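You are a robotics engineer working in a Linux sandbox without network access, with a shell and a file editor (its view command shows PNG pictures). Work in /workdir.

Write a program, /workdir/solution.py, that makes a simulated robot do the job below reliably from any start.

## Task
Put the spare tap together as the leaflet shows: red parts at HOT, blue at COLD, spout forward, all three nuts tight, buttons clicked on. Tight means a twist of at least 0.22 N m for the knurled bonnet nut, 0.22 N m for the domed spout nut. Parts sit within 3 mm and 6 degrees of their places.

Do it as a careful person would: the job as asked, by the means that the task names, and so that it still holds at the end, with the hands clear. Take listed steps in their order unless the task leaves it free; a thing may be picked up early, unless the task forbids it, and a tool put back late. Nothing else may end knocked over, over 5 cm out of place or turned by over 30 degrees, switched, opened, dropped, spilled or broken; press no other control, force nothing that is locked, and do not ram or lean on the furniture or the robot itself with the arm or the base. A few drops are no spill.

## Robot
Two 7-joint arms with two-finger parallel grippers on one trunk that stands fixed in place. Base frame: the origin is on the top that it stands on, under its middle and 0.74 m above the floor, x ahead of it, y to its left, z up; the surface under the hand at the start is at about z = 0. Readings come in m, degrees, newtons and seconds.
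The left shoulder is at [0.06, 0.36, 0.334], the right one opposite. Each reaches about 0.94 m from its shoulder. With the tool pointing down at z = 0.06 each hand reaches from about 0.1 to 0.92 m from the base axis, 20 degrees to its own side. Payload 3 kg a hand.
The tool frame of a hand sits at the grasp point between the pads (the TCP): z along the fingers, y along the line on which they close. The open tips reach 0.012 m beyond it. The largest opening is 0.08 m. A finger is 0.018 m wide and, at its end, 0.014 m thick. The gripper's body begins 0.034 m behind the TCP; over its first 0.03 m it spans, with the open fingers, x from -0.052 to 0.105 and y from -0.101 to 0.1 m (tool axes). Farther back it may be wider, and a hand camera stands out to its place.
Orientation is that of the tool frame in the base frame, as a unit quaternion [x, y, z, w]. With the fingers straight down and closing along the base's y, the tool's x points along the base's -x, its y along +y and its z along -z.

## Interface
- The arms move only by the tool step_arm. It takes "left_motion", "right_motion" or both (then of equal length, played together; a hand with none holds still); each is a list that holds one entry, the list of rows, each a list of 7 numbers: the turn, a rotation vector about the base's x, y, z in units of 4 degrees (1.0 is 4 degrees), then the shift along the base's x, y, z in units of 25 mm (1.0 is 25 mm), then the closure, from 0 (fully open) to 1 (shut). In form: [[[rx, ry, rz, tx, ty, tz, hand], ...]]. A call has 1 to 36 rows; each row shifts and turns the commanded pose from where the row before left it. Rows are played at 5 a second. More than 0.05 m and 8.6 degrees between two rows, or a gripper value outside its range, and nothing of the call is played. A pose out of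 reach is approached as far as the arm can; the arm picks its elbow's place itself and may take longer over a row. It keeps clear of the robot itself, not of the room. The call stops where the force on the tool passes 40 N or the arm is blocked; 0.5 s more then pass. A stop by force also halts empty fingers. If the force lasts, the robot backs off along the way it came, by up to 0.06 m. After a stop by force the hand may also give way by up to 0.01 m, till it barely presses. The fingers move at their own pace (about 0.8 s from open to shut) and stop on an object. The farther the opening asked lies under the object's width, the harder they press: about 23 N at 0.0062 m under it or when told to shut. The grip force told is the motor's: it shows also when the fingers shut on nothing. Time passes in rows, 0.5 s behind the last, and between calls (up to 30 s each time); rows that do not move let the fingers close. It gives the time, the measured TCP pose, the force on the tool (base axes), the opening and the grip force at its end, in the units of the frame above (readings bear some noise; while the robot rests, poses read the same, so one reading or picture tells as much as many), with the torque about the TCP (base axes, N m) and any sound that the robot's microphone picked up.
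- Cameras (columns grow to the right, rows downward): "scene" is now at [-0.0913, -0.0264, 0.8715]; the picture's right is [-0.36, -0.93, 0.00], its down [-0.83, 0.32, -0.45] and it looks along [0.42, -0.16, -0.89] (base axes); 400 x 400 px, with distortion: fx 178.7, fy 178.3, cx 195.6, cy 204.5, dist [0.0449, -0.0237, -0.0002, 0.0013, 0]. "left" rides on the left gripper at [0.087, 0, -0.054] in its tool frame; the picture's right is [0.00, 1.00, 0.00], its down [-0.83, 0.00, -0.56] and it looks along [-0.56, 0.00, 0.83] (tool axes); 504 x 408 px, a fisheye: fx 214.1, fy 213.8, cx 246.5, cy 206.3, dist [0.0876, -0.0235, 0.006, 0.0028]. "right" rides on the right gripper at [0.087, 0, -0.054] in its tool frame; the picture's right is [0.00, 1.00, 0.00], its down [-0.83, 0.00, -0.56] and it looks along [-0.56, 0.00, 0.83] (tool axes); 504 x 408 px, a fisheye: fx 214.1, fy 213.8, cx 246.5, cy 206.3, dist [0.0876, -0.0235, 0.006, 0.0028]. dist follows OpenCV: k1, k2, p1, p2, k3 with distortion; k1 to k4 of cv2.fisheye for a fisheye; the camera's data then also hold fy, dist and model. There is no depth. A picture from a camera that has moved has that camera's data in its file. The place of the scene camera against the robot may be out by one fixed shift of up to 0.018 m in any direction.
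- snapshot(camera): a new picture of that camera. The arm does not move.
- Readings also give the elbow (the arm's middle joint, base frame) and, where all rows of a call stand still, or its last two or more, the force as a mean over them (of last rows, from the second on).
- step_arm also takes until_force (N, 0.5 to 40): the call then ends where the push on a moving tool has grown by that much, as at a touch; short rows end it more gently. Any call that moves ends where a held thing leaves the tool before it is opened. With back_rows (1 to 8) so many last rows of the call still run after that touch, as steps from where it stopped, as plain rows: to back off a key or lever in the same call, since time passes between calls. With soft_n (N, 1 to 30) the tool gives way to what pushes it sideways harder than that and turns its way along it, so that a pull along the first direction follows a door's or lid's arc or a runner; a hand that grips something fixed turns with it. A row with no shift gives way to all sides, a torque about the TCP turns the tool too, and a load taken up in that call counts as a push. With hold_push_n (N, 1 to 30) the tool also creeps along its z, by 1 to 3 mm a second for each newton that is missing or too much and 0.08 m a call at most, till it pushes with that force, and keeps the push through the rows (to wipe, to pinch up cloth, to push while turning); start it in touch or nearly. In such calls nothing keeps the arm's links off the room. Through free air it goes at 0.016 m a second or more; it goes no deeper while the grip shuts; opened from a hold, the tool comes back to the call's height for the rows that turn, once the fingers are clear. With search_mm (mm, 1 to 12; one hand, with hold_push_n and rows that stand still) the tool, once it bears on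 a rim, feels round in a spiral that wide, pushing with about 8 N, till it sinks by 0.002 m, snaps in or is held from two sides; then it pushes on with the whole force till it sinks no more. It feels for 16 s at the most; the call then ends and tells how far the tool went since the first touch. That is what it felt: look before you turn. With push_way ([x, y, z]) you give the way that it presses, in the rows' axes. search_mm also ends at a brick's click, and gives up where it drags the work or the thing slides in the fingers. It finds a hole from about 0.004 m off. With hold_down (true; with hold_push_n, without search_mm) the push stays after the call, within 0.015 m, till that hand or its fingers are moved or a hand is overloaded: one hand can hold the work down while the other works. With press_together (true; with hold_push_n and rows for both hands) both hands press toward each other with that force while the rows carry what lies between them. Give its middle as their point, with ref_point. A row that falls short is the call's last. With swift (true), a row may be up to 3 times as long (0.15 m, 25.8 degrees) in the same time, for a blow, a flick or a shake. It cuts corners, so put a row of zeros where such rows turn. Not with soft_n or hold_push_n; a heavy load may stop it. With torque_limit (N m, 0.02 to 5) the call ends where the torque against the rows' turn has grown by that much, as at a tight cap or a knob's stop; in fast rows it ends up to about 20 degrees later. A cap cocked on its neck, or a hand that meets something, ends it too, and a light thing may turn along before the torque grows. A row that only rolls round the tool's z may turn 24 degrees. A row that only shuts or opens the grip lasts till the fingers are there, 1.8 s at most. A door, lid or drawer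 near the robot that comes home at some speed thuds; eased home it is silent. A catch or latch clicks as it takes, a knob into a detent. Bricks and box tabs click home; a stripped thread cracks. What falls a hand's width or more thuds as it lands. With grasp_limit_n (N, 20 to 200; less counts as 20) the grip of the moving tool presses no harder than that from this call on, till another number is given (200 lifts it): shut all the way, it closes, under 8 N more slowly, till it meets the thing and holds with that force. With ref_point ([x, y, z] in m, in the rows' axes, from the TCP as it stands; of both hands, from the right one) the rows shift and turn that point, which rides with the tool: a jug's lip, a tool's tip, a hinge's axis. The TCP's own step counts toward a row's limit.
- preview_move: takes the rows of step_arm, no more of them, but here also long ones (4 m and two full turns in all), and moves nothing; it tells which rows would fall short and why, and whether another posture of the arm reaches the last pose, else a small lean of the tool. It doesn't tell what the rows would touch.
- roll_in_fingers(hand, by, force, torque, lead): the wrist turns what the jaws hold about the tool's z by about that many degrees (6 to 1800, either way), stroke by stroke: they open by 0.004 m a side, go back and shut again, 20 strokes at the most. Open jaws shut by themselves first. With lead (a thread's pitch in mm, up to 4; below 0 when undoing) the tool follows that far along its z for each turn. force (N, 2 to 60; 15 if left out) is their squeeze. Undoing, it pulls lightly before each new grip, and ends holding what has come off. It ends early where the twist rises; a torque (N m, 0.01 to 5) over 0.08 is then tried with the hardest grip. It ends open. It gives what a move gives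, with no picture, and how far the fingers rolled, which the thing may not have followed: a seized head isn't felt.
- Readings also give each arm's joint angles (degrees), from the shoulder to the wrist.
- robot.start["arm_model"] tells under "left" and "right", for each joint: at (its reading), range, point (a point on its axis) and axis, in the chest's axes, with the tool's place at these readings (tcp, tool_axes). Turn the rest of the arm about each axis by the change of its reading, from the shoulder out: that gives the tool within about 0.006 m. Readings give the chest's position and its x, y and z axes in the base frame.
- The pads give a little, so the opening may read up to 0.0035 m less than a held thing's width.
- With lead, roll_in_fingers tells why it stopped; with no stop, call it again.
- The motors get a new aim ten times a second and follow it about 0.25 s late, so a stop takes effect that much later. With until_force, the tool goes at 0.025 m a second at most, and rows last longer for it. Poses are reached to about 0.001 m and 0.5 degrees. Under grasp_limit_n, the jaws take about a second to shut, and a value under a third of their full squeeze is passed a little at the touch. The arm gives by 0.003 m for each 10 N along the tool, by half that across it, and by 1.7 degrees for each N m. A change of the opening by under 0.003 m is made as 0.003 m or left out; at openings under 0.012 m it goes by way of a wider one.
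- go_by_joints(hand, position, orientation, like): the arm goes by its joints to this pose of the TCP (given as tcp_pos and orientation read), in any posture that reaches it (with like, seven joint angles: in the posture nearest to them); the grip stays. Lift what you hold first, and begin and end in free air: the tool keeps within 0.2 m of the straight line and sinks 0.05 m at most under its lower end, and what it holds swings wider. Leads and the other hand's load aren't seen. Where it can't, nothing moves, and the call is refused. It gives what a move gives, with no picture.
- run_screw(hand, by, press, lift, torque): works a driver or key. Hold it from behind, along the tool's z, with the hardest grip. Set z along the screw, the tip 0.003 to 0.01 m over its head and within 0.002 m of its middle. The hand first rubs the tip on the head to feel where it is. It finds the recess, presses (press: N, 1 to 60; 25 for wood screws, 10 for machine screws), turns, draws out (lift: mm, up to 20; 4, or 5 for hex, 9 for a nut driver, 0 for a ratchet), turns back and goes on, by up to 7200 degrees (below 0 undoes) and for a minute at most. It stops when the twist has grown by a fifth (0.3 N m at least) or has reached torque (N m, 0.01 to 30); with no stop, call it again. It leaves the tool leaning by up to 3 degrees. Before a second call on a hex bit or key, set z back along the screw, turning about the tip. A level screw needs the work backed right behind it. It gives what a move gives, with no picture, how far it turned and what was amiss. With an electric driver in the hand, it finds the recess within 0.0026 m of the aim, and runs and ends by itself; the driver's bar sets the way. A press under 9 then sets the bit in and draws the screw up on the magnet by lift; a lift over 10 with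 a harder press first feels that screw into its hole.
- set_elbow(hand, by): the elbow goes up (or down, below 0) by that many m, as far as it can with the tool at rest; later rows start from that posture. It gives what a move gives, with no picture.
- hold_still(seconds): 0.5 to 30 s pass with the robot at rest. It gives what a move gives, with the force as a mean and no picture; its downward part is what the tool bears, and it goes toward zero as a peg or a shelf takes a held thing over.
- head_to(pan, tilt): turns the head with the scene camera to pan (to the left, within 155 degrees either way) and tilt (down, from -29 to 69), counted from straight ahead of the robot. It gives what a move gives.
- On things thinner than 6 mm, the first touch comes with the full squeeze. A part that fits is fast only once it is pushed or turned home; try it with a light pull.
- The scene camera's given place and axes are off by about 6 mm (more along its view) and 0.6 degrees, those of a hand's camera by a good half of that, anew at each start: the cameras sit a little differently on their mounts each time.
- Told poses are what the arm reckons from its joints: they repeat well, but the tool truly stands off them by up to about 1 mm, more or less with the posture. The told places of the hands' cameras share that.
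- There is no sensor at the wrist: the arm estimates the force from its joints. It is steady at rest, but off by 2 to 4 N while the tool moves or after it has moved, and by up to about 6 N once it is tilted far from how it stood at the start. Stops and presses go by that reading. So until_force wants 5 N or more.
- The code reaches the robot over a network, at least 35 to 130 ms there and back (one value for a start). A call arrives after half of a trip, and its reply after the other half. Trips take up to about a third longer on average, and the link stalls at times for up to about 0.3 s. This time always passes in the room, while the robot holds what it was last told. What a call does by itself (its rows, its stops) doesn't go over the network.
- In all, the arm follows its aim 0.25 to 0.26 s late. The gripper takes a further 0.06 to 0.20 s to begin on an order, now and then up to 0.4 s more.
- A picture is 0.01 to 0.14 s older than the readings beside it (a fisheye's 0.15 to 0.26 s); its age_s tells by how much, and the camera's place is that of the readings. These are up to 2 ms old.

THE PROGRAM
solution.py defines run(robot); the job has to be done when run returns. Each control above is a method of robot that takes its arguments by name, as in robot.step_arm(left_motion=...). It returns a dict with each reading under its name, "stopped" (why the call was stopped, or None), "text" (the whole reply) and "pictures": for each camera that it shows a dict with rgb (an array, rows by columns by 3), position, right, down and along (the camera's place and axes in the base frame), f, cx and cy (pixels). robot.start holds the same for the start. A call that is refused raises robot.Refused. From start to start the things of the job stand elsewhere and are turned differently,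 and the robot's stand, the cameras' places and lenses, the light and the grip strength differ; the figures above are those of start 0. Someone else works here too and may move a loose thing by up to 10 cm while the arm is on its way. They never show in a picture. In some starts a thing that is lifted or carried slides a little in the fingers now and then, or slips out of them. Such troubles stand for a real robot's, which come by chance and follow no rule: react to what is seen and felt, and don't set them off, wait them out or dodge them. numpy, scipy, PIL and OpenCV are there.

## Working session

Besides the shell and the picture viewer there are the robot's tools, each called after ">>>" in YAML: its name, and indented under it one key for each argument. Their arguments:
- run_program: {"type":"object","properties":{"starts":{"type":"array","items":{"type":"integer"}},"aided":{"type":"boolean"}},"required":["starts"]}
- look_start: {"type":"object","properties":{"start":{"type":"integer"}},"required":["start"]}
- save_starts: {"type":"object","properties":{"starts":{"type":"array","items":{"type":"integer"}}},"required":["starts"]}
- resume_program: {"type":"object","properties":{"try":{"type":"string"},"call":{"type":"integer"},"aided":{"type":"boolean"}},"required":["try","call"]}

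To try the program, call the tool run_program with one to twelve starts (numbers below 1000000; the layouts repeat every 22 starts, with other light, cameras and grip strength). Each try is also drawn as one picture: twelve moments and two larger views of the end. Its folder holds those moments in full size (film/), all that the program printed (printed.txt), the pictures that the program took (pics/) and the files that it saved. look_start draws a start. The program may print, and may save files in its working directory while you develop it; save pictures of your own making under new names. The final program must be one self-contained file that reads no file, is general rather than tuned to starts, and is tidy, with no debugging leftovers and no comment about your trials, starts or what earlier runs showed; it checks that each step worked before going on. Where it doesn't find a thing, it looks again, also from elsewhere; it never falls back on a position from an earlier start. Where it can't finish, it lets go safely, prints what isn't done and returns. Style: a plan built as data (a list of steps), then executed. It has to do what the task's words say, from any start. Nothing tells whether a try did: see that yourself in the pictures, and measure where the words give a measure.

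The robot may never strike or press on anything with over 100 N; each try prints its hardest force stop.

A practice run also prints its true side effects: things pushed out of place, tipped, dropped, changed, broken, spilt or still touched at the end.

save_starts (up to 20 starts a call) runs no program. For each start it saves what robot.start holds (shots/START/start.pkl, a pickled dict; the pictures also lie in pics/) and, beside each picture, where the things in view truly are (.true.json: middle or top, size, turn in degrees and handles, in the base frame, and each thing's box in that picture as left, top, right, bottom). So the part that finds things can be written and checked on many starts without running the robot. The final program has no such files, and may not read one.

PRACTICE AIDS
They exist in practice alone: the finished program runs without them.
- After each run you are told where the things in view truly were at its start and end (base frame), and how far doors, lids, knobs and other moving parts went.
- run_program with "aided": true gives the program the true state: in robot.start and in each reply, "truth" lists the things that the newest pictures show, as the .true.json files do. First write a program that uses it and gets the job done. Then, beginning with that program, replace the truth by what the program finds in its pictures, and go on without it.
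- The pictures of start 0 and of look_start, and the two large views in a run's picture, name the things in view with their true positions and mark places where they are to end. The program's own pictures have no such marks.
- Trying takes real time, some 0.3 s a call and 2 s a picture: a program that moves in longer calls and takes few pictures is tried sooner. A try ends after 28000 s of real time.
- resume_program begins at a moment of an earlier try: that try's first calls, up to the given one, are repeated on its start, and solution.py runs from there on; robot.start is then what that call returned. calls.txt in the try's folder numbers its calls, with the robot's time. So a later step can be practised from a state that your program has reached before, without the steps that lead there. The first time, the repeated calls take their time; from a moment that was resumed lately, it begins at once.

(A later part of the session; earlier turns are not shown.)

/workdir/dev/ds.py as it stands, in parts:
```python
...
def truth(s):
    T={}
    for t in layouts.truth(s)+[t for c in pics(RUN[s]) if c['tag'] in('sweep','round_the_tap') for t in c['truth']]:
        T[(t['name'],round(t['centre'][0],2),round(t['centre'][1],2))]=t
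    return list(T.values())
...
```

```bash
cd /workdir; cat src/j_handle.py
```

```text
# ---------------------------------------------------------------- taking up and setting down

TUBE = Pose(TUBE_ROOT, turn("y", -np.degrees(np.arcsin(TUBE_WAY[2]))))     # x along the tube, z over it
PLAY = 0.010                        # of the open jaws round a part
TIGHT_JAWS = (0.004, 0.0), (0.012, -0.004), (0.012, 0.004)      # where room is short: play, and how far off the middle
LIFT = 0.04                         # from a grasp to the pose from which the hand looks and comes down
FINGER_COST = {BLOCKED: np.inf, 0.0: 9.0, 0.002: 4.0, 0.005: 1.5, 0.010: 0.0}
BODY_COST = {BLOCKED: np.inf, 0.0: 16.0, 0.002: 9.0, 0.005: 2.5, 0.010: 0.0}
AWKWARD = 12.0                      # a cost from which a better way is worth a search


@dataclass
class Approach:
    """A way to take up a part.

    grasp is the tool's pose in the part's frame once the jaws are shut. They come down with this opening,
    so far off the part's middle along the line on which they close. suits tells whether it can be fitted so.
    """
    cost: float
    arm: Arm
    grasp: Pose
    opening: float
    off_middle: float
    suits: bool

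    def goal(self, seen):
        return seen.pose @ self.grasp @ Pose(vec(0, self.off_middle, 0))

    def hover(self, seen):
        return self.arm.within_reach(self.goal(seen) + UP * LIFT)


def unlike(approaches):
    """The approaches without those that are much like a better one."""
    kept = []
    for approach in approaches:
        if all(other.arm is not approach.arm or angle_apart(other.grasp.R, approach.grasp.R) > 14 for other in kept):
            kept.append(approach)
            yield approach


def part_grasp(kind, pitch, aside):
    """The tool's pose on an upright part, with the fingertips' lowest corner at the grip's height."""
    R = pointing_down(0, pitch)
    aside = np.clip(aside - np.clip(pitch / 4, -5, 5) * MM, -6 * MM, 6 * MM)
    rise = max((aside - corner) * R[2, 0] for corner in (-0.009, 0.009))
    return Pose(UP * (kind.grip.height + rise) - R @ vec(aside, 0, 0.012), R)


def tube_grasp(station, roll, yaw=0.0, pitch=0.0):
    """The tool's pose on the spout's tube; at yaw 0 the camera is on the side of the hub."""
    R = turn("x", roll) @ pointing_down(yaw, pitch)
    return TUBE @ Pose(vec(station, 0, 0) - R @ vec(0, 0, 0.003), R)


def roll_round_tube(grasp):
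    behind = -TUBE.R.T @ grasp.R[:, 2]
    return float(np.degrees(np.arctan2(-behind[1], behind[2])))


def level_roll(spout):
    """The roll round the tube of a grip from straight above."""
    return roll_round_tube(Pose(np.zeros(3), spout.R.T @ pointing_down()))


def suits_fitting(grasp):
    """Whether the spout can be led onto its post in this grip: near the hub, from above and with the hub in view."""
    return TUBE.local(grasp.p)[0] < 0.075 and abs(roll_round_tube(grasp)) < 35 and grasp.R[:, 0] @ TUBE_WAY < 0


def part_grasps(seen, tight):
    """Ways to grip a small part, each as (cost, grasp, whether it suits the fitting)."""
    grip = seen.kind.grip
    pitches = (-15, -7, 0, 7, 14, 21, 28, 35, 40, 45) if tight else (-15, 0, 10, 20, 30, 40)
    for pitch, aside in itertools.product(pitches, (-4, 0, 4) if tight else (0,)):
        grasp = part_grasp(seen.kind, pitch, aside * MM)
        suits = abs(pitch) <= grip.lean and (aside == 0 or grip.lean > 0)
        for yaw in range(0, 360, 5 if tight else 10):
            yield abs(pitch) / 12 + abs(aside) / 4, Pose(np.zeros(3), turn("z", yaw)) @ grasp, suits


def spout_grasps(seen, tight):
    """The same for the spout, which is gripped by its tube."""
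    level = level_roll(seen.pose)
    stations = np.arange(0.03, 0.125, 0.01) if tight else (0.04, 0.055, 0.07, 0.09)
    for station, lean, yaw, pitch in itertools.product(stations, range(-30, 31, 10), (0, 180), range(-15, 50, 15)):
        grasp, roll = tube_grasp(station, level + lean, yaw, pitch), abs(wrap(level + lean))
        if SPOUT_SHAPE.distance(grasp @ HAND_BODY[::3]).min() > 0.004:
            yield abs(station - 0.05) / 0.02 + abs(pitch - 5) / 15 + min(roll, 35) / 15 + abs(lean) / 30, grasp, suits_fitting(grasp)


class Handler(Scout):
    """Finds parts, takes them up and sets them aside."""

    def rate(self, seen, relief, tight):
        """The approaches to a part that an arm reaches and that have room."""
        jaws = [(seen.kind.grip.width + play, off) for play, off in (TIGHT_JAWS if tight else [(PLAY, 0.0)])]
        fingers = [finger_points(opening) for opening, _ in jaws]
        for cost, grasp, suits in (spout_grasps if seen.kind is SPOUT else part_grasps)(seen, tight):
            for (opening, off), points in zip(jaws, fingers):
                pose = seen.pose @ grasp @ Pose(vec(0, off, 0))
                room = FINGER_COST[relief.room(pose @ points)]
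                if room == np.inf:
                    continue
                total = cost + room + 3 * tight + abs(off) / 0.001 + self.hand_cost(seen, pose, pose @ points)
                for arm in self.arms:
                    fits = suits and arm is self.worker
                    extra = self.arm_cost(arm, pose, relief) + 6 * (not fits)
                    if extra < np.inf:
                        yield Approach(total + extra, arm, grasp, opening, off, fits)

    def hand_cost(self, seen, pose, fingers):
        """For fingers that come down on something unknown, and for a pose that has failed before."""
        low = fingers[fingers[:, 2] < 0.022]
        low = low[seen.kind.shape.distance(seen.pose.local(low)) > 0.009]
        return (5 * self.bench.clutter[TABLE.cells(low)].sum() / (len(low) + 30)
                + 8 * sum(length(pose.p - snag.p) < 0.015 and angle_apart(pose.R, snag.R) < 25 for snag in self.bench.snags))

    def arm_cost(self, arm, pose, relief):
        """For a pose near the arm's limits, near the other arm or with little room for the hand's body."""
        if (spare := arm.spare_reach(pose)) < 0 or (twist := abs(arm.twist(pose))) > TWIST_RANGE:
            return np.inf
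        other = self.helper if arm is self.worker else self.worker
        return (BODY_COST[relief.body_room(arm, pose)] + twist / 150 + 4 * ramp(spare, 0.025, 0) + 2 * (arm is self.helper)
                + 6 * ramp(length((pose.p - other.shoulder)[:2]), 0.26, 0.14))

    def approaches(self, seen, without=(), coming=()):
        """The ways to take up a part, the best first."""
        relief = self.bench.relief(without=[seen, *without], coming=coming)
        found = list(self.rate(seen, relief, tight=False))
        if all(approach.cost > AWKWARD for approach in found):
            found += self.rate(seen, relief, tight=True)
        return sorted(found, key=lambda approach: approach.cost)

    def look_closely(self, arm, seen):
        """The part as the hand's camera sees it now, or None if it is not there."""
        view = arm.look()
        if seen.kind is SPOUT:
            now = fit_spout([view], seen.pose, (3, 2))
            there = now.score > 0.07 and length(now.pose @ TUBE_END - seen.pose @ TUBE_END) < 0.006
            return seen if there else None
        now = sight_again([view], seen)
        return now if now.score > 0.4 else None

    def take(self, seen, approaches):
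        """Take up a part by the first approach that has a way to it; gives that, or None if the part has gone."""
        bench, kind, relief = self.bench, seen.kind, self.bench.relief(without=[seen])
        for approach in itertools.islice(unlike(approaches), 40):
            arm = approach.arm
            arm.closure = 1 - (kind.grip.width + PLAY) / FULL_OPENING
            if self.try_go(arm, approach.hover(seen), relief, [approach.goal(seen)]):
                break
        else:
            raise Trouble(f"no arm finds a way to the {kind.name}")
        now = self.look_closely(arm, seen)
        if now is None:
            bench.forget(seen)
            self.look_for(kind, seen.pose)
            return None
        seen.pose = now.pose
        goal, hover = approach.goal(seen), approach.hover(seen)
        arm.closure = 1 - approach.opening / FULL_OPENING
        arm.move(hover)
        if arm.feel(goal, 8, 4 * MM) and arm.pose.p[2] > goal.p[2] + 0.002:
            bench.snags.append(goal)
            raise Trouble(f"the hand met something over the {kind.name}")
        bench.forget(seen)
        self.close_on(arm, Sighting(kind, approach.grasp.inverse() + arm.pose.R.T @ (goal.p - arm.pose.p), 1.0))
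        arm.move(arm.pose + UP * 0.004)
        arm.move(hover, 0.012)
        self.check_grip(arm)
        return approach

    def close_on(self, arm, held):
        arm.play([arm.pose])
        arm.set_opening(0, grasp_limit_n=held.kind.grip.squeeze)
        arm.play([arm.pose] * 2, give=4)
        arm.held = held
        self.check_grip(arm)

    @staticmethod
    def check_grip(arm):
        if not arm.grips(arm.held.kind.grip):
            raise Trouble(f"the {arm.held.kind.name} is not between the fingers as it should be")

    @staticmethod
    def let_go(arm):
        """Open the jaws; gives the part as it then stands."""
        seen = Sighting(arm.held.kind, arm.pose @ arm.held.pose, arm.held.score)
        arm.set_opening(seen.kind.grip.width + PLAY)
        arm.held = None
        return seen

    def bare_spots(self, arm):
        """Poses for what the hand holds, on bare spots that the working arm reaches well; the best first."""
        bench, held = self.bench, arm.held
        heights = bench.relief(coming=self.assembled).grown[0.0]
        to_any, to_tall = (ndimage.distance_transform_edt(~taken) * TABLE.cell
                           for taken in ((heights > 0) | (bench.clutter > 0.5) | ~bench.top, heights > 0.04))
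        bare = np.minimum(to_any, to_tall / 2)
        spots = [xy for xy in TABLE.xy[::8, ::8].reshape(-1, 2) if 0.32 < length(xy - self.worker.shoulder[:2]) < 0.65
                 and length(xy - self.helper.shoulder[:2]) > 0.3 and 0.15 < xy[0] < bench.tap.p[0] + 0.03 and xy[1] < 0.22]
        attitude, skin = (arm.pose @ held.pose).R, held.kind.shape.skin[::5]
        options = []
        for yaw in range(0, 360, 30):
            R = turn("z", yaw) @ attitude
            points = skin @ R.T
            for xy in spots:
                part = Pose(vec(*(xy - points[:, :2].mean(0)), -points[:, 2].min()), R)
                gap = min(bare[TABLE.cells(part.p + points)].min(), 0.04)
                if gap > 0.008 and (held.kind is not SPOUT or self.worker.reaches(part @ tube_grasp(0.05, level_roll(part)))):
                    options.append((length(xy - arm.pose.p[:2]) / 30 + abs(wrap(yaw)) / 1e5 - gap, part))
        return [part for _, part in sorted(options, key=lambda option: option[0])]

    def set_aside(self, arm):
        """Set what the hand holds down on a bare spot."""
        relief = self.bench.relief()
        poses = (part @ arm.held.pose.inverse() for part in self.bare_spots(arm))
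        poses = (pose for pose in poses
                 if arm.reaches(pose) and arm.reaches(pose + UP * LIFT) and relief.body_room(arm, pose) >= 0.005)
        for pose in itertools.islice(poses, 0, 120, 4):
            if self.try_go(arm, pose + UP * LIFT, relief):
                break
        else:
            raise Trouble(f"there is no bare spot for the {arm.held.kind.name}")
        if not arm.feel(pose + UP * 0.006, 6, 4 * MM):
            arm.feel(pose + UP * -0.002, 6, 1.2 * MM)
        seen = self.let_go(arm)
        if seen.kind is not SPOUT:
            seen.pose = Pose(seen.pose.p * (1, 1, 0))
        self.bench.loose.append(seen)
        arm.move(arm.pose + UP * LIFT)
        if seen.kind is SPOUT:
            self.look_for(SPOUT, seen.pose)

    def look_for(self, kind, pose, first_heading=0):
        """Look round the place where a part was last known to be."""
        middle = pose @ kind.shape.skin.mean(0)
        views = self.scan(middle, first_heading)
        if kind is SPOUT:
            self.bench.note_spout(views, Grid.around(middle, 0.2, TABLE.cell), pose)

    def move_aside(self, seen):
        """Take a part to a bare spot; tells whether that was done."""
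        approaches = self.approaches(seen)
        approach = approaches and self.take(seen, approaches)
        if approach:
            self.bench.clutter[TABLE.cells(seen.pose @ seen.kind.shape.skin)] = 1
            self.set_aside(approach.arm)
        return bool(approach)

    def find(self, kind):
        """The sightings of this kind; where there is none, the hands look again and from elsewhere."""
        bench = self.bench

        def under_the_spout():
            for spout in bench.sightings(SPOUT):
                if self.move_aside(spout):
                    self.scan(spout.pose @ SPOUT.shape.skin.mean(0), 60)

        def round_the_tap():
            for side in (1, -1):
                self.scan(bench.tap @ vec(0, 0.1 * side, 0), 30 * side)

        def everywhere():
            views = [view for pictures in self.sweep((-0.04, 0.05, 0.02)).values() for view in pictures]
            if kind is SPOUT:
                bench.note_spout(views, TABLE)
            bench.note_parts(views, TABLE)
        for search in (round_the_tap, under_the_spout, everywhere):
            if not bench.sightings(kind):
                search()
        if not bench.sightings(kind):
            raise Trouble(f"no {kind.name} is to be seen")
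        return bench.sightings(kind)

    def make_room(self, seen):
        """Move aside the neighbour that keeps the hand from this part."""
        def gap(other):
            return other.kind.shape.distance(other.pose.local(seen.pose.p))
        neighbours = sorted((other for other in self.bench.loose if other is not seen and gap(other) < 0.12), key=gap)
        for count in range(1, len(neighbours) + 1):
            if self.approaches(seen, without=neighbours[:count]):
                self.move_aside(neighbours[count - 1])
                return
        raise Trouble(f"the hand has no room at the {seen.kind.name}")

    def fetch(self, kind):
        """Bring a part of this kind into the working hand, in a grip that suits its fitting."""
        for _ in range(8):
            seen = self.find(kind)[0]
            approaches = self.approaches(seen)
            if not approaches:
                self.make_room(seen)
                continue
            approach = self.take(seen, approaches)
            if approach and (approach.suits or kind is SPOUT):
                return
            if approach:
                self.set_aside(approach.arm)
        raise Trouble(f"the {kind.name} could not be taken up")
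```

```bash
cd /workdir; cat src/k_fit.py src/l_plan.py; cat dev/log.py dev/r1.py dev/ds.py dev/v.sh
```

```text
# ---------------------------------------------------------------- fitting the parts

@dataclass(frozen=True)
class Step:
    """One part onto one port.

    aim is what the camera finds there, as (low, high, radius) in mm, and by which tone. The part's foot
    is led down to the height rests, pushed with so many newtons, and belongs at the height home.
    """
    kind: Kind
    port: str
    aim: tuple
    rests: float
    home: float
    push: float = 6.0
    finish: str = "release"

    @property
    def name(self):
        return f"{self.kind.name} at {self.port.upper() if self.port != 'post' else 'the post'}"

    def placed(self, tap):
        """The part as it is to end."""
        pose = tap @ Pose(PORTS[self.port] * (1, 1, 0) + UP * self.home, turn("z", 180))
        return Sighting(self.kind, pose, 1.0)


THREAD_PITCH = 1.5 * MM
HOVER = 0.028


class Fitter(Handler):
    """Carries out the steps of the plan."""

    def attitudes(self, step, axis, relief):
        """The held part's orientations on its port that leave the hand room, the best first."""
        arm, options = self.worker, []
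        spout = self.bench.tap.R @ turn("z", 180)
        for R in [spout] if step.kind is SPOUT else [turn("z", yaw) for yaw in range(0, 360, 10)]:
            pose = Pose(axis + UP * step.rests, R) @ arm.held.pose.inverse()
            hover = pose + UP * (step.aim[1] * MM + HOVER - step.rests)
            room = relief.body_room(arm, pose)
            if room >= 0.002 and arm.reaches(pose) and arm.reaches(hover):
                twist = 135 if step.finish == "screw" else arm.twist(arm.pose) / 2
                options.append((BODY_COST[room] + abs(arm.twist(pose) - twist) / 60 + ramp(arm.spare_reach(hover), 0.02, 0), R))
        return [R for _, R in sorted(options, key=lambda option: option[0])]

    def sight_port(self, view, step, axis):
        """The port's axis as this view shows it."""
        *outline, tone = step.aim
        pose, share = fit_pose([view], Shape.turned([outline]), Pose(axis), [0.002, 0.002] + [FIXED] * 4,
                               (5, 3, 2, 1.5), creases=False, tone=tone, spacing=0.7 * MM)
        return pose.p if share > 0.1 and length(pose.p - axis) < 0.005 else axis

    def passes(self, giving, taker):
        """The grips in which the other hand can take the spout from this one, each as (cost, angle between the hands, grasp)."""
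        for apart, station in itertools.product(range(100, 191, 10), (0.04,) if taker is self.worker else (0.07, 0.085, 0.1, 0.115)):
            grasp = tube_grasp(station, roll_round_tube(giving) + taker.sign * apart, 0 if taker is self.worker else 180)
            gap = min(hands_gap(giving, grasp + grasp.R[:, 2] * -back) for back in (0, 0.03, 0.06))
            if gap > 0.006 and SPOUT_SHAPE.distance(grasp @ HAND_BODY[::3]).min() > 0.004:
                yield ramp(gap, 0.016, 0.006) + abs(apart - 150) / 200, apart, grasp

    def pass_spout(self, giver, taker, apart, grasp):
        """The hands meet ahead of the robot, each leaning to its own side, with the tube pointing at the chest."""
        roll = roll_round_tube(giver.held.pose.inverse())
        tube = Pose(vec(0.44, 0, 0.29), turn("z", 180) @ turn("x", giver.sign * apart / 2 - roll))
        self.go(giver, tube @ TUBE.inverse() @ giver.held.pose.inverse(), park=False)
        goal = giver.pose @ giver.held.pose @ grasp
        taker.closure = 0.4
        self.go(taker, goal + goal.R[:, 2] * -0.13, park=False)
        taker.move(goal + goal.R[:, 2] * -0.06)
        if taker.feel(goal, 8, 5 * MM):
            taker.move(goal + goal.R[:, 2] * -0.13)
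            raise Trouble("the hands met")
        self.close_on(taker, Sighting(SPOUT, grasp.inverse(), 1.0))
        self.let_go(giver)
        giver.set_opening(0.048)
        giver.move(giver.pose + giver.pose.R[:, 2] * -0.13)
        self.check_grip(taker)

    def hand_over(self):
        """Pass the spout to the other hand and back, so that the working hand grips it more nearly from above."""
        worker, helper = self.worker, self.helper
        theres = self.passes(worker.held.pose.inverse(), helper) if worker.held else [(0, None, helper.held.pose.inverse())]
        options = [(abs(roll_round_tube(back[2])) / 15 + there[0] + back[0], there[1:], back[1:])
                   for there in theres for back in self.passes(there[2], worker)]
        if not options:
            raise Trouble("the other hand has no room on the spout")
        _, there, back = min(options, key=lambda option: option[0])
        if worker.held:
            self.pass_spout(worker, helper, *there)
        self.pass_spout(helper, worker, *back)

    def bring_over(self, step):
        """Hold the part over its port; gives the port's axis and the part's orientation."""
        arm, bench = self.worker, self.bench
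        axis = bench.tap @ (PORTS[step.port] * (1, 1, 0))
        relief = bench.relief(bare_port=step.port)
        for _ in range(3 if step.kind is SPOUT else 0):
            if arm.held and suits_fitting(arm.held.pose.inverse()) and self.attitudes(step, axis, relief):
                break
            self.hand_over()
        for R in self.attitudes(step, axis, relief)[:6]:
            if self.try_go(arm, Pose(axis + UP * (step.aim[1] * MM + HOVER), R) @ arm.held.pose.inverse(), relief):
                break
        else:
            raise Trouble(f"the hand has no room for the {step.name}")
        self.check_grip(arm)
        views = [arm.look()]
        if step.kind is SPOUT:
            hover = arm.pose
            arm.move(hover + vec(0, 0.04, 0.015))
            views.append(arm.look())
            arm.move(hover)
            self.sight_held(arm, views)
        views[-1].blank(views[-1].tool @ arm.held.pose @ step.kind.shape.skin)
        return self.sight_port(views[-1], step, axis), R

    def sight_held(self, arm, views):
        """Bring the held spout's place in the hand up to date."""
        arm.held.pose, _ = spout_in_hand(views, arm.held.pose)

    def lower(self, step, axis, R):
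        """Lead the part down onto its place and push it home."""
        arm = self.worker

        def with_foot_at(height):
            return Pose(axis + UP * height, R) @ arm.held.pose.inverse()

        def foot():
            return (arm.pose @ arm.held.pose).p[2]
        arm.move(with_foot_at(step.aim[1] * MM + 0.005), 0.012)
        arm.heard = ""
        beyond = 0.0 if step.finish == "drop" else 0.002 + 0.0003 * step.push
        arm.feel(with_foot_at(step.rests - beyond), step.push, 1.5 * MM)
        if foot() > step.rests + 0.003:
            arm.play([arm.pose] * 2, hold_push_n=max(step.push, 8), search_mm=4, push_way=[0, 0, -1])
        if foot() > step.rests + 0.003:
            raise Trouble(f"the {step.name} does not go in")

    def screw(self, step, axis):
        """Run the nut down its thread in strokes of the wrist, and tighten it."""
        arm, grip = self.worker, step.kind.grip
        low = step.home + grip.height + 0.013

        def stroke(to_twist, height, stride, **options):
            start, angle = arm.pose, to_twist - arm.twist(arm.pose)
            count = max(1, int(np.ceil(abs(angle) / stride)))
            shift = vec(*axis[:2], height) - start.p
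            return arm.play([Pose(start.p + shift * k / count, turn("z", angle * k / count) @ start.R)
                             for k in range(1, count + 1)], **options)

        def take_hold(height):
            arm.set_opening(grip.width + PLAY)
            stroke(135, height, 22)
            self.close_on(arm, arm.held)
        for _ in range(9):
            lead = (arm.twist(arm.pose) + 135) / 360 * THREAD_PITCH
            if stroke(-135, arm.pose.p[2] - lead, 15, give=4, torque_limit=0.3):
                break
            take_hold(low + THREAD_PITCH * 0.75)
        else:
            raise Trouble(f"the {step.name} does not come tight")
        take_hold(low)
        stroke(15, low, 6, give=4, torque_limit=0.6)

    def confirm(self, step, axis, R):
        """Check in a picture that the part sits on its place."""
        view = self.worker.look()
        seen = Sighting(step.kind, Pose(axis + UP * step.home, R), 1.0)
        self.bench.fitted.append(seen)

    def clear_the_way(self, plan):
        """Move aside the parts that the hand could hardly take up once the steps before theirs are done."""
        self.assembled = [step.placed(self.bench.tap) for step in plan]
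        for kind in KINDS:
            turns = [index for index, step in enumerate(plan) if step.kind is kind]
            for seen in self.bench.sightings(kind)[:len(turns)]:
                later = self.approaches(seen, coming=self.assembled[:turns[-1]])
                if not later or later[0].cost > AWKWARD:
                    now = self.approaches(seen)
                    if now and (not later or now[0].cost < later[0].cost - 4):
                        self.move_aside(seen)

    def recover(self):
        """Back off after a trouble, and set down what a hand still holds."""
        for arm in self.arms:
            lost = arm.held and not arm.grips(arm.held.kind.grip) and self.let_go(arm)
            if arm.pose.p[2] < 0.16:
                arm.move(arm.within_reach(arm.pose + UP * 0.05), 0.012)
            if arm.held:
                self.set_aside(arm)
            elif lost:
                self.look_for(lost.kind, lost.pose)

    def carry_out(self, step):
        arm = self.worker
        self.fetch(step.kind)
        axis, R = self.bring_over(step)
        self.lower(step, axis, R)
        if step.finish == "screw":
            self.screw(step, axis)
        self.let_go(arm)
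        arm.move(arm.within_reach(arm.pose + UP * 0.05), 0.012)
        self.confirm(step, axis, R)


# ---------------------------------------------------------------- the plan

VALVE, POST = (52, 61.4, 12.7, yellowness), (70, 103.1, 12.35, yellowness)
POST_END = (99, 103.1, 12.35, yellowness)
STEM = {"hot": (75, 106.6, 4.4, None), "cold": (75, 106.6, 4.4, None)}
STEM_END = {"hot": (103, 106.6, 4.4, None), "cold": (103, 106.6, 4.4, None)}
SIDES = ("hot", "cold")

PLAN = [
    *(Step(SEAT, side, VALVE, 0.056, 0.036) for side in SIDES),
    Step(RED_CARTRIDGE, "hot", VALVE, 0.048, 0.048),
    Step(BLUE_CARTRIDGE, "cold", VALVE, 0.048, 0.048),
    *(Step(BONNET_NUT, side, STEM[side], 0.056, 0.052, finish="screw") for side in SIDES),
    *(Step(KNOB, side, STEM[side], 0.070, 0.070, push=12) for side in SIDES),
    Step(RED_BUTTON, "hot", STEM_END["hot"], 0.102, 0.102, push=16),
    Step(BLUE_BUTTON, "cold", STEM_END["cold"], 0.102, 0.102, push=16),
    Step(DIVERTER, "post", POST, 0.080, 0.080),
    Step(RING, "post", POST, 0.088, 0.050, finish="drop"),
    Step(SPOUT, "post", POST, 0.058, 0.058),
    Step(RING, "post", POST_END, 0.088, 0.088),
    Step(DOMED_NUT, "post", POST_END, 0.100, 0.096, finish="screw"),
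]


import pickle, traceback, time as _time, zlib
np.set_printoptions(precision=1, suppress=True, linewidth=200)
class Spy:
    """dev: logs calls, keeps pictures and truth"""
    def __init__(s, robot):
        s.r = robot; s.start = robot.start; s.Refused = robot.Refused; s.shots = []; s.truth = []; s.tag = ''; s.t = 0; s.f = open('calls.log', 'w'); s.n = 0; s.step = None
    def __getattr__(s, name):
        def call(**kw):
            r = getattr(s.r, name)(**kw); s.n += 1
            if 'time_s' in r: s.t = r['time_s']
            if 'right_joint angles' in r: s.q = {k: np.array(r[k + '_joint angles']) for k in ('left', 'right')}
            if r.get('truth'): s.truth = r['truth']
            if name == 'snapshot': s.last = r['pictures'][kw['camera']]; s.truth = r.get('truth') or []
            side = 'left' if 'left_motion' in kw else 'right'
            extra = [l for l in r['text'].split('\n') if l.startswith(('heard', 'stopped')) or 'would fall' in l]
            o = {k: v for k, v in kw.items() if 'motion' not in k}
            if name == 'step_arm':
                m = np.array(kw[side + '_motion'][0]); g = lambda k: np.array(r[f'{side}_{k}'])
                print(s.n, f'{s.t:.0f}', s.tag, side[0], len(m), 'rz%.0f dz%.1f c%.2f' % (m[:, 2].sum() * 4, m[:, 5].sum() * 25, m[-1, 6]), o or '', g('tcp_pos') * 1000, 'F', g('wrist_force'), 'Tz%.2f' % g('wrist_torque')[2], 'op%.1f gf%.0f' % (g('opening') * 1000, g('gripper_force')), [e[:60] for e in extra] or '', ('\n   TEXT ' + r['text'].split('time_s')[0][:500]) if 'search_mm' in kw else '', file=s.f, flush=True)
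            elif name != 'preview_move' or extra: print(s.n, name, o, [e[:200] for e in extra], file=s.f, flush=True)
            return r
        return call
SPY = None
def say(*a, quiet=True):
    if not quiet: print(f'[{SPY.n} {SPY.t:.0f}s]', *a, flush=True)
    print(f'## [{SPY.n} {SPY.t:.0f}s]', *a, file=SPY.f, flush=True)
KEY = dict(zip(KINDS + (SPOUT,), ['rubber valve seat', 'red cart', 'blue cart', 'bonnet', 'acrylic knob', 'red index', 'blue index', 'diverter', 'bearing ring', 'domed', 'swivel spout']))
MID = dict(zip(KINDS + (SPOUT,), [vec(0, 0, z * MM) for z in (6, 30, 30, 8, 16, 5, 5, 17, 4, 13)] + [vec(.08, 0, .036)]))
def err(kind, pose):
    c = pose @ MID[kind]; T = [t for t in SPY.truth if KEY[kind] in t['name']]
    if not T: return 'no truth'
    t = min(T, key=lambda t: length(t['centre'] - c))
    return f"true-est {(t['centre'] - c) * 1000} tilt {t['tilt']}/{angle_between(pose.R[:, 2], UP):.0f}" + (f" yaw {t['yaw']}/{bearing(pose.R[:, 0]) + 90:.0f}" if kind is SPOUT else '')
def hook(cls, name, after=None, before=None):
    old = getattr(cls, name); static = isinstance(cls.__dict__.get(name), staticmethod)
    def new(*a, **k):
        tag = SPY.tag
        if name != 'look': SPY.tag = name
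        if before: before(*a, **k)
        try: r = old(*a, **k)
        finally: SPY.tag = tag
        if after: after(r, *a, **k)
        return r
    setattr(cls, name, staticmethod(new) if static else new)
def _look(v, arm):
    c = dict(SPY.last); c['rgb'] = cv2.imencode('.png', c['rgb'])[1]
    c.update(p=arm.pose.p, R=arm.pose.R, opening=arm.opening, cor=arm.correction, gain=arm.gain, side=arm.side, q=SPY.q[arm.side], tag=SPY.tag, n=SPY.n, truth=SPY.truth, step=getattr(SPY, 'step', None),
             held=arm.held and (arm.held.kind.name, arm.held.pose.p, arm.held.pose.R))
    with open('shots.pkl', 'ab') as f: pickle.dump(c, f)
    if arm.held: say('   held', err(arm.held.kind, arm.pose @ arm.held.pose), 'op%.1f' % (arm.opening * 1000), quiet=True)
hook(Arm, 'look', _look)
def _survey(r, s):
    say('tap', s.bench.tap.p * 1000, round(bearing(s.bench.tap.R[:, 0]), 2), [(a.correction * 1000) for a in s.arms])
    say(' '.join(f'{x.kind.name}:{x.score:.2f}({x.pose.p[0]*1000:.0f},{x.pose.p[1]*1000:.0f})' for x in s.bench.loose))
hook(Scout, 'survey', _survey)
hook(Scout, 'scan', before=lambda s, p, *a: say('  scan', p * 1000))
hook(Scout, 'sweep'); hook(Scout, 'round_the_tap')
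hook(Handler, 'look_closely', lambda r, s, arm, seen: say('  close', seen.kind.name, seen.pose.p[:2] * 1000, arm.side, 'lean%.0f' % angle_between(-arm.pose.R[:, 2], UP), r and f'{r.score:.2f} moved {(r.pose.p - seen.pose.p)[:2] * 1000} ' + err(r.kind, r.pose)))
hook(Handler, 'take', lambda r, s, *a: r and (r.arm.look(), None))
hook(Handler, 'set_aside', lambda r, s, arm: say('  set aside', s.bench.loose[-1].kind.name, s.bench.loose[-1].pose.p * 1000))
hook(Fitter, 'pass_spout', lambda r, s, g, t, *a: t.look(), before=lambda s, g, t, apart, gr: say('  pass', g.side, apart, 'stations', TUBE.local(g.held.pose.inverse().p)[0] * 1000 // 1, TUBE.local(gr.p)[0] * 1000 // 1, 'roll %.0f' % roll_round_tube(gr)))
hook(Fitter, 'sight_held', lambda r, s, arm, v: say('   refit', err(arm.held.kind, arm.pose @ arm.held.pose)))
hook(Fitter, 'sight_port', lambda r, s, v, step, axis: say('  port', (r - axis)[:2] * 1000))
hook(Handler, 'move_aside', before=lambda s, x: say('  aside', x.kind.name))
hook(Fitter, 'bring_over'); hook(Fitter, 'screw')
hook(Fitter, 'lower', lambda r, s, step, *a: say('  foot %.1f' % ((s.worker.pose @ s.worker.held.pose).p[2] * 1000 - step.rests * 1000), s.worker.force, s.worker.heard))
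hook(Fitter, 'confirm', lambda r, s, step, axis, R: say('  done', err(step.kind, Pose(axis + UP * step.home, R))))
def _step(s, step):
    SPY.step = PLAN.index(step); say('STEP', SPY.step, step.name)
    b = s.bench; N = lambda L: [(x.kind.name, x.pose.p, x.pose.R, x.score) for x in L]
    pickle.dump(dict(n=SPY.n, tap=(b.tap.p, b.tap.R), fixtures=b.fixtures.astype(np.float16), clutter=b.clutter.astype(np.float16), top=b.top, loose=N(b.loose), fitted=N(b.fitted), cor=[a.correction for a in s.arms], gain=[a.gain for a in s.arms], closure=[a.closure for a in s.arms], worker=s.arms.index(s.worker)), open(f'state{SPY.step}.pkl', 'wb'))
hook(Fitter, 'carry_out', before=_step)
def brief():
    import sys
    t, e, tb = sys.exc_info()
    return f'{t.__name__}: {e} @ ' + ' > '.join(f'{f.name}:{f.lineno}' for f in traceback.extract_tb(tb) if f.name not in ('new', 'run'))

def restore(f, path):
    st = pickle.load(open(path, 'rb')); N = lambda L: [Sighting(BYNAME[n], Pose(p, R), sc) for n, p, R, sc in L]
    b = f.bench = Bench.__new__(Bench); b.tap = Pose(*st['tap']); b.fixtures = st['fixtures'].astype(np.float32); b.clutter = st['clutter'].astype(np.float32)
    b.top = st.get('top', TABLE.xy[..., 1] > -0.5); b.snags = []; f.assembled = [s.placed(b.tap) for s in PLAN]; b.loose, b.fitted = N(st['loose']), N(st['fitted']); f.worker = f.arms[st['worker']]; f.helper = f.arms[1 - st['worker']]
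    for a, c, g, k in zip(f.arms, st['cor'], st['gain'], st['closure']): a.correction, a.gain, a.closure = c, g, k
BYNAME = {k.name: k for k in KINDS + (SPOUT,)}


def run(robot):
    global SPY
    SPY = Spy(robot); f = Fitter(SPY); failed = 0
    try:
        f.survey(); f.clear_the_way(PLAN)
        for step in PLAN:
            for k in range(3):
                try:
                    f.carry_out(step); break
                except Trouble:
                    say(SPY.step, brief(), quiet=False); f.recover()
            else:
                failed += 1
                if failed > 1: return
        f.go(f.worker, f.worker.parking); say('finished', quiet=False)
    except Exception:
        say(SPY.step, brief(), quiet=False)
from data import *
import layouts
RUN={s:f'034_start{s}' for s in range(2,8)}; RUN.update({s:f'037_start{s}' for s in (0,8,11,12,13,14)}); RUN.update({s:f'038_start{s}' for s in (15,16,17,18,19,10)}); RUN[1]='026_start1'; RUN[9]='029_start9'
KEY = dict(zip(KINDS + (SPOUT,), ['rubber valve seat', 'red cart', 'blue cart', 'bonnet', 'acrylic knob', 'red index', 'blue index', 'diverter', 'bearing ring', 'domed', 'swivel spout']))
def pics(run):
    out=[]; f=open(f'/workdir/runs/{run}/shots.pkl','rb')
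    while True:
        try: out.append(pickle.load(f))
        except EOFError: return out
def truth(s):
    T={}
    for t in layouts.truth(s)+[t for c in pics(RUN[s]) if c['tag'] in('sweep','round_the_tap') for t in c['truth']]:
        T[(t['name'],round(t['centre'][0],2),round(t['centre'][1],2))]=t
    return list(T.values())
def state(s,k=0): return pickle.load(open(f'/workdir/runs/{RUN[s]}/state{k}.pkl','rb'))
def survey(s): return [v for v in shots(RUN[s]) if v.tag in('sweep','round_the_tap','survey') and v.step is None]
def whatis(T,p,r=0.012):
    t=min(T,key=lambda t:length(vec(*t['centre'][:2])-p[:2])); d=length(vec(*t['centre'][:2])-p[:2])
    return (t['name'] if d<r else None),d
class A0:
    def __init__(s,y): s.shoulder=vec(0.06,y,0.334)
def tap_of(s):
    if s==9: return Pose(vec(.39,-.2,0))
    return Pose(*state(s)['tap'])
def bench(s,V=None):
    V=V or survey(s); tap=tap_of(s); W=[v for v in V if v.tag=='sweep']
    b=Bench(tap,[A0(.36),A0(-.36)],W); U=W+[v for v in V if v.tag!='sweep' and v.side=='right']; b.take_stock(U); return b,U
def report(s,b,T):
    out=[]
    for x in b.loose:
        p=x.pose.p; n=x.kind.name; sc=x.score
        if n=='spout':
            t=[t for t in T if 'swivel' in t['name']][0]; out.append('spout%.2f e%.0f'%(sc,1000*length(x.pose@vec(.08,0,.036)-t['centre']))); continue
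        nm,d=whatis(T,p); ok=nm and KEY[x.kind] in nm
        if not ok:
            if length(p-b.tap.p)<.5: out.append(f'F:{n.split()[-1]}{sc:.2f}({p[0]*1000:.0f},{p[1]*1000:.0f})')
        elif sc<0.7: out.append(f'{n.split()[-1]}{sc:.2f}')
    for k in KINDS+(SPOUT,):
        need=2 if k in(SEAT,BONNET_NUT,KNOB,RING) else 1
        have=sum(1 for x in b.loose if x.kind is k and (k is SPOUT or KEY[k] in (whatis(T,x.pose.p)[0] or '')))
        if have<need: out.append('MISS '+k.name)
    print(s,' '.join(out),flush=True)
def save(s,b):
    N=lambda L:[(x.kind.name,x.pose.p,x.pose.R,x.score) for x in L]
    pickle.dump(dict(tap=(b.tap.p,b.tap.R),fixtures=b.fixtures.astype(np.float16),clutter=b.clutter.astype(np.float16),top=b.top,loose=N(b.loose)),open(f'/workdir/dev/bench{s}.pkl','wb'))
if __name__=='__main__':
    for s in map(int,sys.argv[1:]):
        b,U=bench(s); report(s,b,truth(s)); save(s,b)
#!/bin/bash
# v.sh RUNGLOB [from step]: compact log
for d in /workdir/runs/$1*; do echo "== $(basename $d)"; grep -h "##" $d/calls.log | grep -v "spout:\|seat:" | sed -E 's/^## \[[0-9]+ [0-9]+s\] +//; s/true-est//; s/ tilt 0\/0//; s/ +/ /g; s/\[ /[/g' | tr '\n' ';' | sed 's/STEP/\n/g' | awk -v f=${2:-0} 'NR==1&&f==0 || NR>1&&$1>=f'; echo; done
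```

```bash
cd /workdir; cat dev/data.py dev/layouts.py dev/r3.py dev/res.sh dev/fake.py; export OMP_NUM_THREADS=1; cd dev; python -c "
from ds import *
for s in range(20):
    t=[t for t in truth(s) if 'swivel' in t['name']]; r=[t for t in truth(s) if 'rest' in t['name'] or 'cradle' in t['name']]
    print(s, [(np.round(np.array(x['centre'])*1000), x['yaw'], x['tilt']) for x in t[:1]], [(x['name'][:10],np.round(np.array(x['centre'])*1000),x['yaw']) for x in r[:1]])
"; grep -h "take r" ../runs/034_start4/calls.log | tail -12
```

```text
import sys; sys.path.insert(0,'/workdir/dev')
from lib import *; import pickle, glob, time, cam, re
np.set_printoptions(precision=2,suppress=True,linewidth=200)
def load():
    D={}
    for f in sorted(glob.glob('/workdir/runs/*/data.pkl')):
        D[int(re.search(r'start(\d+)',f).group(1))]=pickle.load(open(f,'rb'))
    return dict(sorted(D.items()))
def draw(view,shape,pose,half=60,scale=4,**kw):
    c=view.project(pose@np.mean([(a+b)/2 for a,b,r in shape.pieces],0))
    M=np.array([[scale,0,(half-c[0])*scale],[0,scale,(half-c[1])*scale]],float)
    im=cv2.warpAffine(view.rgb,M,(2*half*scale,2*half*scale),flags=cv2.INTER_CUBIC).clip(0,255).astype(np.uint8)
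    P,_=shape.outline(pose.local(view.pose.p),**kw)
    for u,v in (view.project(pose@P)-c+half)*scale:
        cv2.circle(im,(int(u*16),int(v*16)),12,(255,0,255),-1,cv2.LINE_AA,4)
    return im[::-1,::-1].copy()
def scene(s,D=None):
    d=(D or load())[s]; f=f'/workdir/dev/cal{s}.pkl'
    import os
    if os.path.exists(f): C=pickle.load(open(f,'rb'))
    else:
        C={}
        for side in ('right','left'):
            V=[View(c,c['p'],0.08,np.zeros(6),1.0) for c in d['shots'] if c['tag'] in('calib','survey','close') and c['side']==side and (c['tag']=='calib' or length(c['position'][:2]-d['tap'][0][:2])<0.25)]
            cor,tap,sh=calibrate(V,Pose(*d['tap']),0.005); C[side]=(cor,tap.p,tap.R,sh,white_balance(V,tap))
        pickle.dump(C,open(f,'wb'))
    V=[]
    for c in d['shots']:
        v=View(c,c['p'],c['opening'],C[c['side']][0],C[c['side']][4]); v.tag=c['tag']; v.side=c['side']; v.name=c.get('name'); v.centre=c.get('centre'); V.append(v)
    return V,Pose(*C['right'][1:3]),d['truth'],C
def flat(v,x,y,z,half,res):
    n=int(round(half/res)); g=np.arange(-n,n+1)*res; X,Y=np.meshgrid(x-g,y-g,indexing='ij')
    return v.colours(np.stack([X,Y,np.full_like(X,z)],-1))[0].clip(0,255).astype(np.uint8)
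def shots(run):
    out=[]; f=open(glob.glob(f'/workdir/runs/{run}/shots.pkl')[0],'rb')
    while True:
        try: c=pickle.load(f)
        except EOFError: break
        c['rgb']=cv2.imdecode(c['rgb'],1); out.append(c)
    last={c['side']:c for c in out}
    V=[]
    for c in out:
        early=c['step'] is None; k=last[c['side']] if early else c
        v=View(c,c['p'],c['opening'],k['cor'],k['gain'])
        for a in('tag','side','n','truth','step','opening'): setattr(v,a,c[a])
        v.arm=Pose(c['p'],c['R']); v.held=c['held'] and Sighting(BYNAME[c['held'][0]],Pose(*c['held'][1:]),1); v.pic=c
        V.append(v)
    return V
BYNAME={k.name:k for k in KINDS+(SPOUT,)}
def u8(v): return v.rgb.clip(0,255).astype(np.uint8)[::-1,::-1].copy()
import json,glob,numpy as np
def truth(s):
    T={}
    for g in sorted(glob.glob(f'/workdir/shots/{s}/pics/*.true.json')):
        d=json.load(open(g)); L=d if isinstance(d,list) else d.get('things',d)
        for t in L: T[(t['name'],tuple(round(v,2) for v in t.get('centre',t.get('top',[0,0,0]))))]=t
    return list(T.values())


def run(robot):
    global SPY
    SPY = Spy(robot); f = Fitter(SPY)
    restore(f, STATE); first = int(STATE.split('state')[-1][:-4])
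    try:
        for step in PLAN[first:]:
            for k in range(2):
                try:
                    f.carry_out(step); break
                except Trouble:
                    say(SPY.step, brief(), quiet=False); f.recover()
            else: return
        f.go(f.worker, f.worker.parking); say('finished', quiet=False)
    except Exception:
        say(SPY.step, brief(), quiet=False)
#!/bin/bash
# res.sh RUN STEP [runner]: build a resuming solution with the state embedded
cd /workdir; python - "$@" <<'P'
import sys,pickle,zlib,base64,glob,os
d=glob.glob(f'/workdir/runs/{sys.argv[1]}*')[0]; raw=open(f'{d}/state{sys.argv[2]}.pkl','rb').read()
open('/tmp/st.py','w').write(f"\nimport base64\nSTATE='state{sys.argv[2]}.pkl'\nopen(STATE,'wb').write(zlib.decompress(base64.b64decode({base64.b64encode(zlib.compress(raw))!r})))\n")
print(os.path.basename(d),'call',pickle.loads(raw)['n'])
P
dev/build.sh solution.py dev/log.py /tmp/st.py ${3:-dev/r3.py}
from data import *
import lib
class Fake:
    def __init__(s,start):
        s.start=start; s.st=dict(start); s.n=0; s.rows=0
    def set_elbow(s,**k): return dict(s.st,text='')
    def preview_move(s,**k): return {'text':''}
    def step_arm(s,**k):
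        s.n+=1
        for side in('left','right'):
            if side+'_motion' in k:
                p=np.array(s.st[side+'_tcp_pos']); R=Rotation.from_quat(s.st[side+'_orientation'])
                for r in k[side+'_motion'][0]:
                    assert length(r[3:6])*0.025<0.0501 and (length(r[:3])*4<8.6 or length(r[:2])<0.05),r
                    p=p+np.array(r[3:6])*0.025; R=Rotation.from_rotvec(np.array(r[:3])*4,degrees=True)*R; s.rows+=1
                s.st[side+'_tcp_pos']=p; s.st[side+'_orientation']=R.as_quat(); s.st[side+'_opening']=0.08*(1-r[6])
        return dict(s.st,stopped='t' if 'torque_limit' in k else None,text='')
class F(Fitter):
    def look_closely(s,arm,seen):
        P=arm.polar(arm.pose); print(arm.side[0],seen.kind.name.split()[-1],*(seen.pose.p[:2]*1000).round().astype(int),'L%.0f c%.0f'%(length(P[3:5]),s.cost),end=';'); return seen
    def take(s,seen,A): s.cost=A[0].cost; return super().take(seen,A)
    def look_for(s,k,pose,h=0):
        pass
    def scan(s,p,h=0):
        print(' scan',[s.peek(p,h+120*k) is not None for k in range(3)],end='')
    def sight_held(s,*a): pass
    def sight_port(s,v,st,axis): return axis
    def pass_spout(s,g,t,ap,gr): print(' pass',ap,round(TUBE.local(gr.p)[0]*1000),round(roll_round_tube(gr)),end=''); super().pass_spout(g,t,ap,gr)
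    @staticmethod
    def check_grip(a): pass
class V0:
    tool=Pose(np.zeros(3))
    def blank(s,p): pass
Arm.look=lambda s:V0()

import os
def setup(s):
    f=F(Fake(pickle.load(open(f'/workdir/shots/{s%22}/start.pkl','rb')))); f.helper,f.worker=f.arms; f.sweep(); path=f'/workdir/dev/bench{s}.pkl'
    if not os.path.exists(path):
        V,tap,T,C=scene(s); W=[v for v in V if v.tag in('survey','calib')]
        b=Bench(tap,f.arms,W); b.take_stock(W); N=lambda L:[(x.kind.name,x.pose.p,x.pose.R,x.score) for x in L]
        pickle.dump(dict(tap=(tap.p,tap.R),fixtures=b.fixtures.astype(np.float16),clutter=b.clutter.astype(np.float16),loose=N(b.loose)),open(path,'wb'))
    st=pickle.load(open(path,'rb'))
    b=f.bench=Bench.__new__(Bench); b.tap=Pose(*st['tap']); b.fixtures=st['fixtures'].astype(np.float32); b.clutter=st['clutter'].astype(np.float32)
    b.loose=[Sighting(BYNAME[n],Pose(p,R),sc) for n,p,R,sc in st['loose']]; b.fitted=[]; b.snags=[]; b.top=TABLE.xy[...,1]>-.55
    return f
def picture(f):
    b=f.bench; h=b.relief().grown[0.0]; im=cv2.applyColorMap((np.sqrt(h.clip(0,.15)/.15)*255).astype(np.uint8),cv2.COLORMAP_VIRIDIS)[...,::-1].copy()
    im[(b.clutter>.5)&(h<=0)]=(130,60,60); im=im[::-1,::-1].copy()
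    for x in b.loose:
        i,j=TABLE.cells(x.pose.p); cv2.putText(im,x.kind.name.split()[-1][:4]+'%d'%(x.score*10),(im.shape[1]-int(j)-14,im.shape[0]-int(i)-8),0,.36,(255,255,255),1)
    return im[60:]
if __name__=='__main__':
  for s in map(int,sys.argv[1:]):
    f=setup(s); print('START',s,end=': ')
    t0=time.time(); f.clear_the_way(PLAN); print('cleared %.0fs'%(time.time()-t0))
    for st in PLAN:
        try: f.carry_out(st)
        except (Trouble,AttributeError) as e: print('TROUBLE',e,end=''); f.worker.held=f.helper.held=None
        print(end='|')
    print()
0 [(array([ 271., -470.,   26.]), 159.0, 16)] [('spout rest', array([ 324., -441.,   23.]), -95.0)]
1 [(array([ 379., -444.,   25.]), -31.0, 61)] [('spout rest', array([ 382., -442.,   23.]), -94.0)]
2 [(array([ 276., -472.,   26.]), 175.0, 13)] [('spout rest', array([ 322., -439.,   23.]), -83.0)]
3 [(array([ 320., -458.,   33.]), 43.0, 17)] [('spout rest', array([ 273., -414.,   23.]), -89.0)]
4 [(array([ 318., -424.,   45.]), -114.0, 5)] [('spout rest', array([ 334., -389.,   23.]), -81.0)]
5 [(array([ 256., -348.,   29.]), 179.0, 14)] [('spout rest', array([ 288., -360.,   23.]), -93.0)]
6 [(array([ 326., -430.,   26.]), -180.0, 14)] [('spout rest', array([ 344., -395.,   23.]), -89.0)]
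7 [(array([ 253., -364.,   30.]), 48.0, 5)] [('spout rest', array([ 317., -444.,   23.]), -90.0)]
8 [(array([ 346., -378.,   25.]), -152.0, 61)] [('spout rest', array([ 353., -395.,   23.]), -90.0)]
9 [(array([ 316., -440.,   52.]), -98.0, 0)] [('spout rest', array([ 301., -457.,   23.]), -115.0)]
10 [(array([ 344., -345.,   16.]), -97.0, 108)] [('spout rest', array([ 347., -446.,   23.]), -89.0)]
11 [(array([ 243., -549.,   16.]), 96.0, 168)] [('spout rest', array([ 317., -642.,   23.]), -89.0)]
12 [(array([ 370., -397.,   32.]), -67.0, 11)] [('spout rest', array([ 352., -445.,   23.]), -90.0)]
13 [(array([ 233., -406.,   27.]), -9.0, 13)] [('spout rest', array([ 288., -432.,   23.]), -92.0)]
14 [(array([ 318., -575.,   33.]), -34.0, 17)] [('spout rest', array([ 371., -528.,   23.]), -87.0)]
15 [(array([ 274., -421.,   33.]), -2.0, 17)] [('spout rest', array([ 301., -376.,   23.]), -93.0)]
16 [(array([ 388., -324.,   36.]), 131.0, 14)] [('spout rest', array([ 303., -395.,   23.]), -90.0)]
17 [(array([ 278., -357.,   32.]), -29.0, 18)] [('spout rest', array([ 303., -395.,   23.]), -90.0)]
18 [(array([ 324., -376.,   24.]), 84.0, 11)] [('spout rest', array([ 354., -440.,   23.]), -100.0)]
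19 [(array([ 300., -524.,   30.]), 124.0, 5)] [('spout rest', array([ 353., -495.,   23.]), -90.0)]
653 1006 take r 1 rz0 dz0.0 c1.00 {'grasp_limit_n': 200.0} [ 173.5 -148.7   15.1] F [ 1.1 -1.1 -0.7] Tz-0.07 op36.4 gf33  
654 1007 take r 2 rz0 dz0.0 c1.00  [ 173.5 -148.7   15.1] F [ 1.  -1.1 -0.8] Tz-0.06 op36.4 gf33  
655 1008 take r 2 rz0 dz4.0 c1.00  [ 174.  -148.8   19.3] F [ 0.   0.  -1.2] Tz-0.03 op36.4 gf33  
656 1010 take r 4 rz0 dz36.0 c1.00  [ 173.3 -148.9   55.4] F [ 0.1 -1.3 -0.8] Tz-0.03 op36.4 gf33  
673 1036 take r 26 rz-108 dz-72.6 c0.40  [562.9 110.3  55. ] F [ 0.5 -0.9 -1. ] Tz-0.09 op48.4 gf0  
678 1040 take r 2 rz0 dz0.6 c0.40  [559.1 112.2  56.1] F [ 0.7 -0.8 -1.4] Tz-0.12 op48.4 gf0  
679 1042 take r 10 rz-0 dz-40.0 c0.40 {'until_force': 8} [559.6 112.9  16.1] F [-0.7  0.1 -1.3] Tz0.00 op48.4 gf0  
680 1043 take r 1 rz0 dz0.0 c0.40  [559.5 112.7  16.1] F [-0.8  0.  -1.4] Tz0.00 op48.4 gf0  
681 1044 take r 1 rz0 dz0.0 c1.00 {'grasp_limit_n': 200.0} [559.5 112.8  16.1] F [-0.7 -0.2 -1.4] Tz0.00 op36.4 gf33  
682 1045 take r 2 rz0 dz0.0 c1.00  [559.5 112.8  16.1] F [-0.8 -0.1 -1.4] Tz0.01 op36.4 gf33  
683 1046 take r 2 rz0 dz4.0 c1.00  [559.5 112.6  20.2] F [ 0.  -1.  -1.9] Tz0.02 op36.4 gf33  
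684 1048 take r 5 rz0 dz36.0 c1.00  [559.6 111.9  55.8] F [ 1.2 -0.4 -2.2] Tz-0.01 op36.4 gf33  
```

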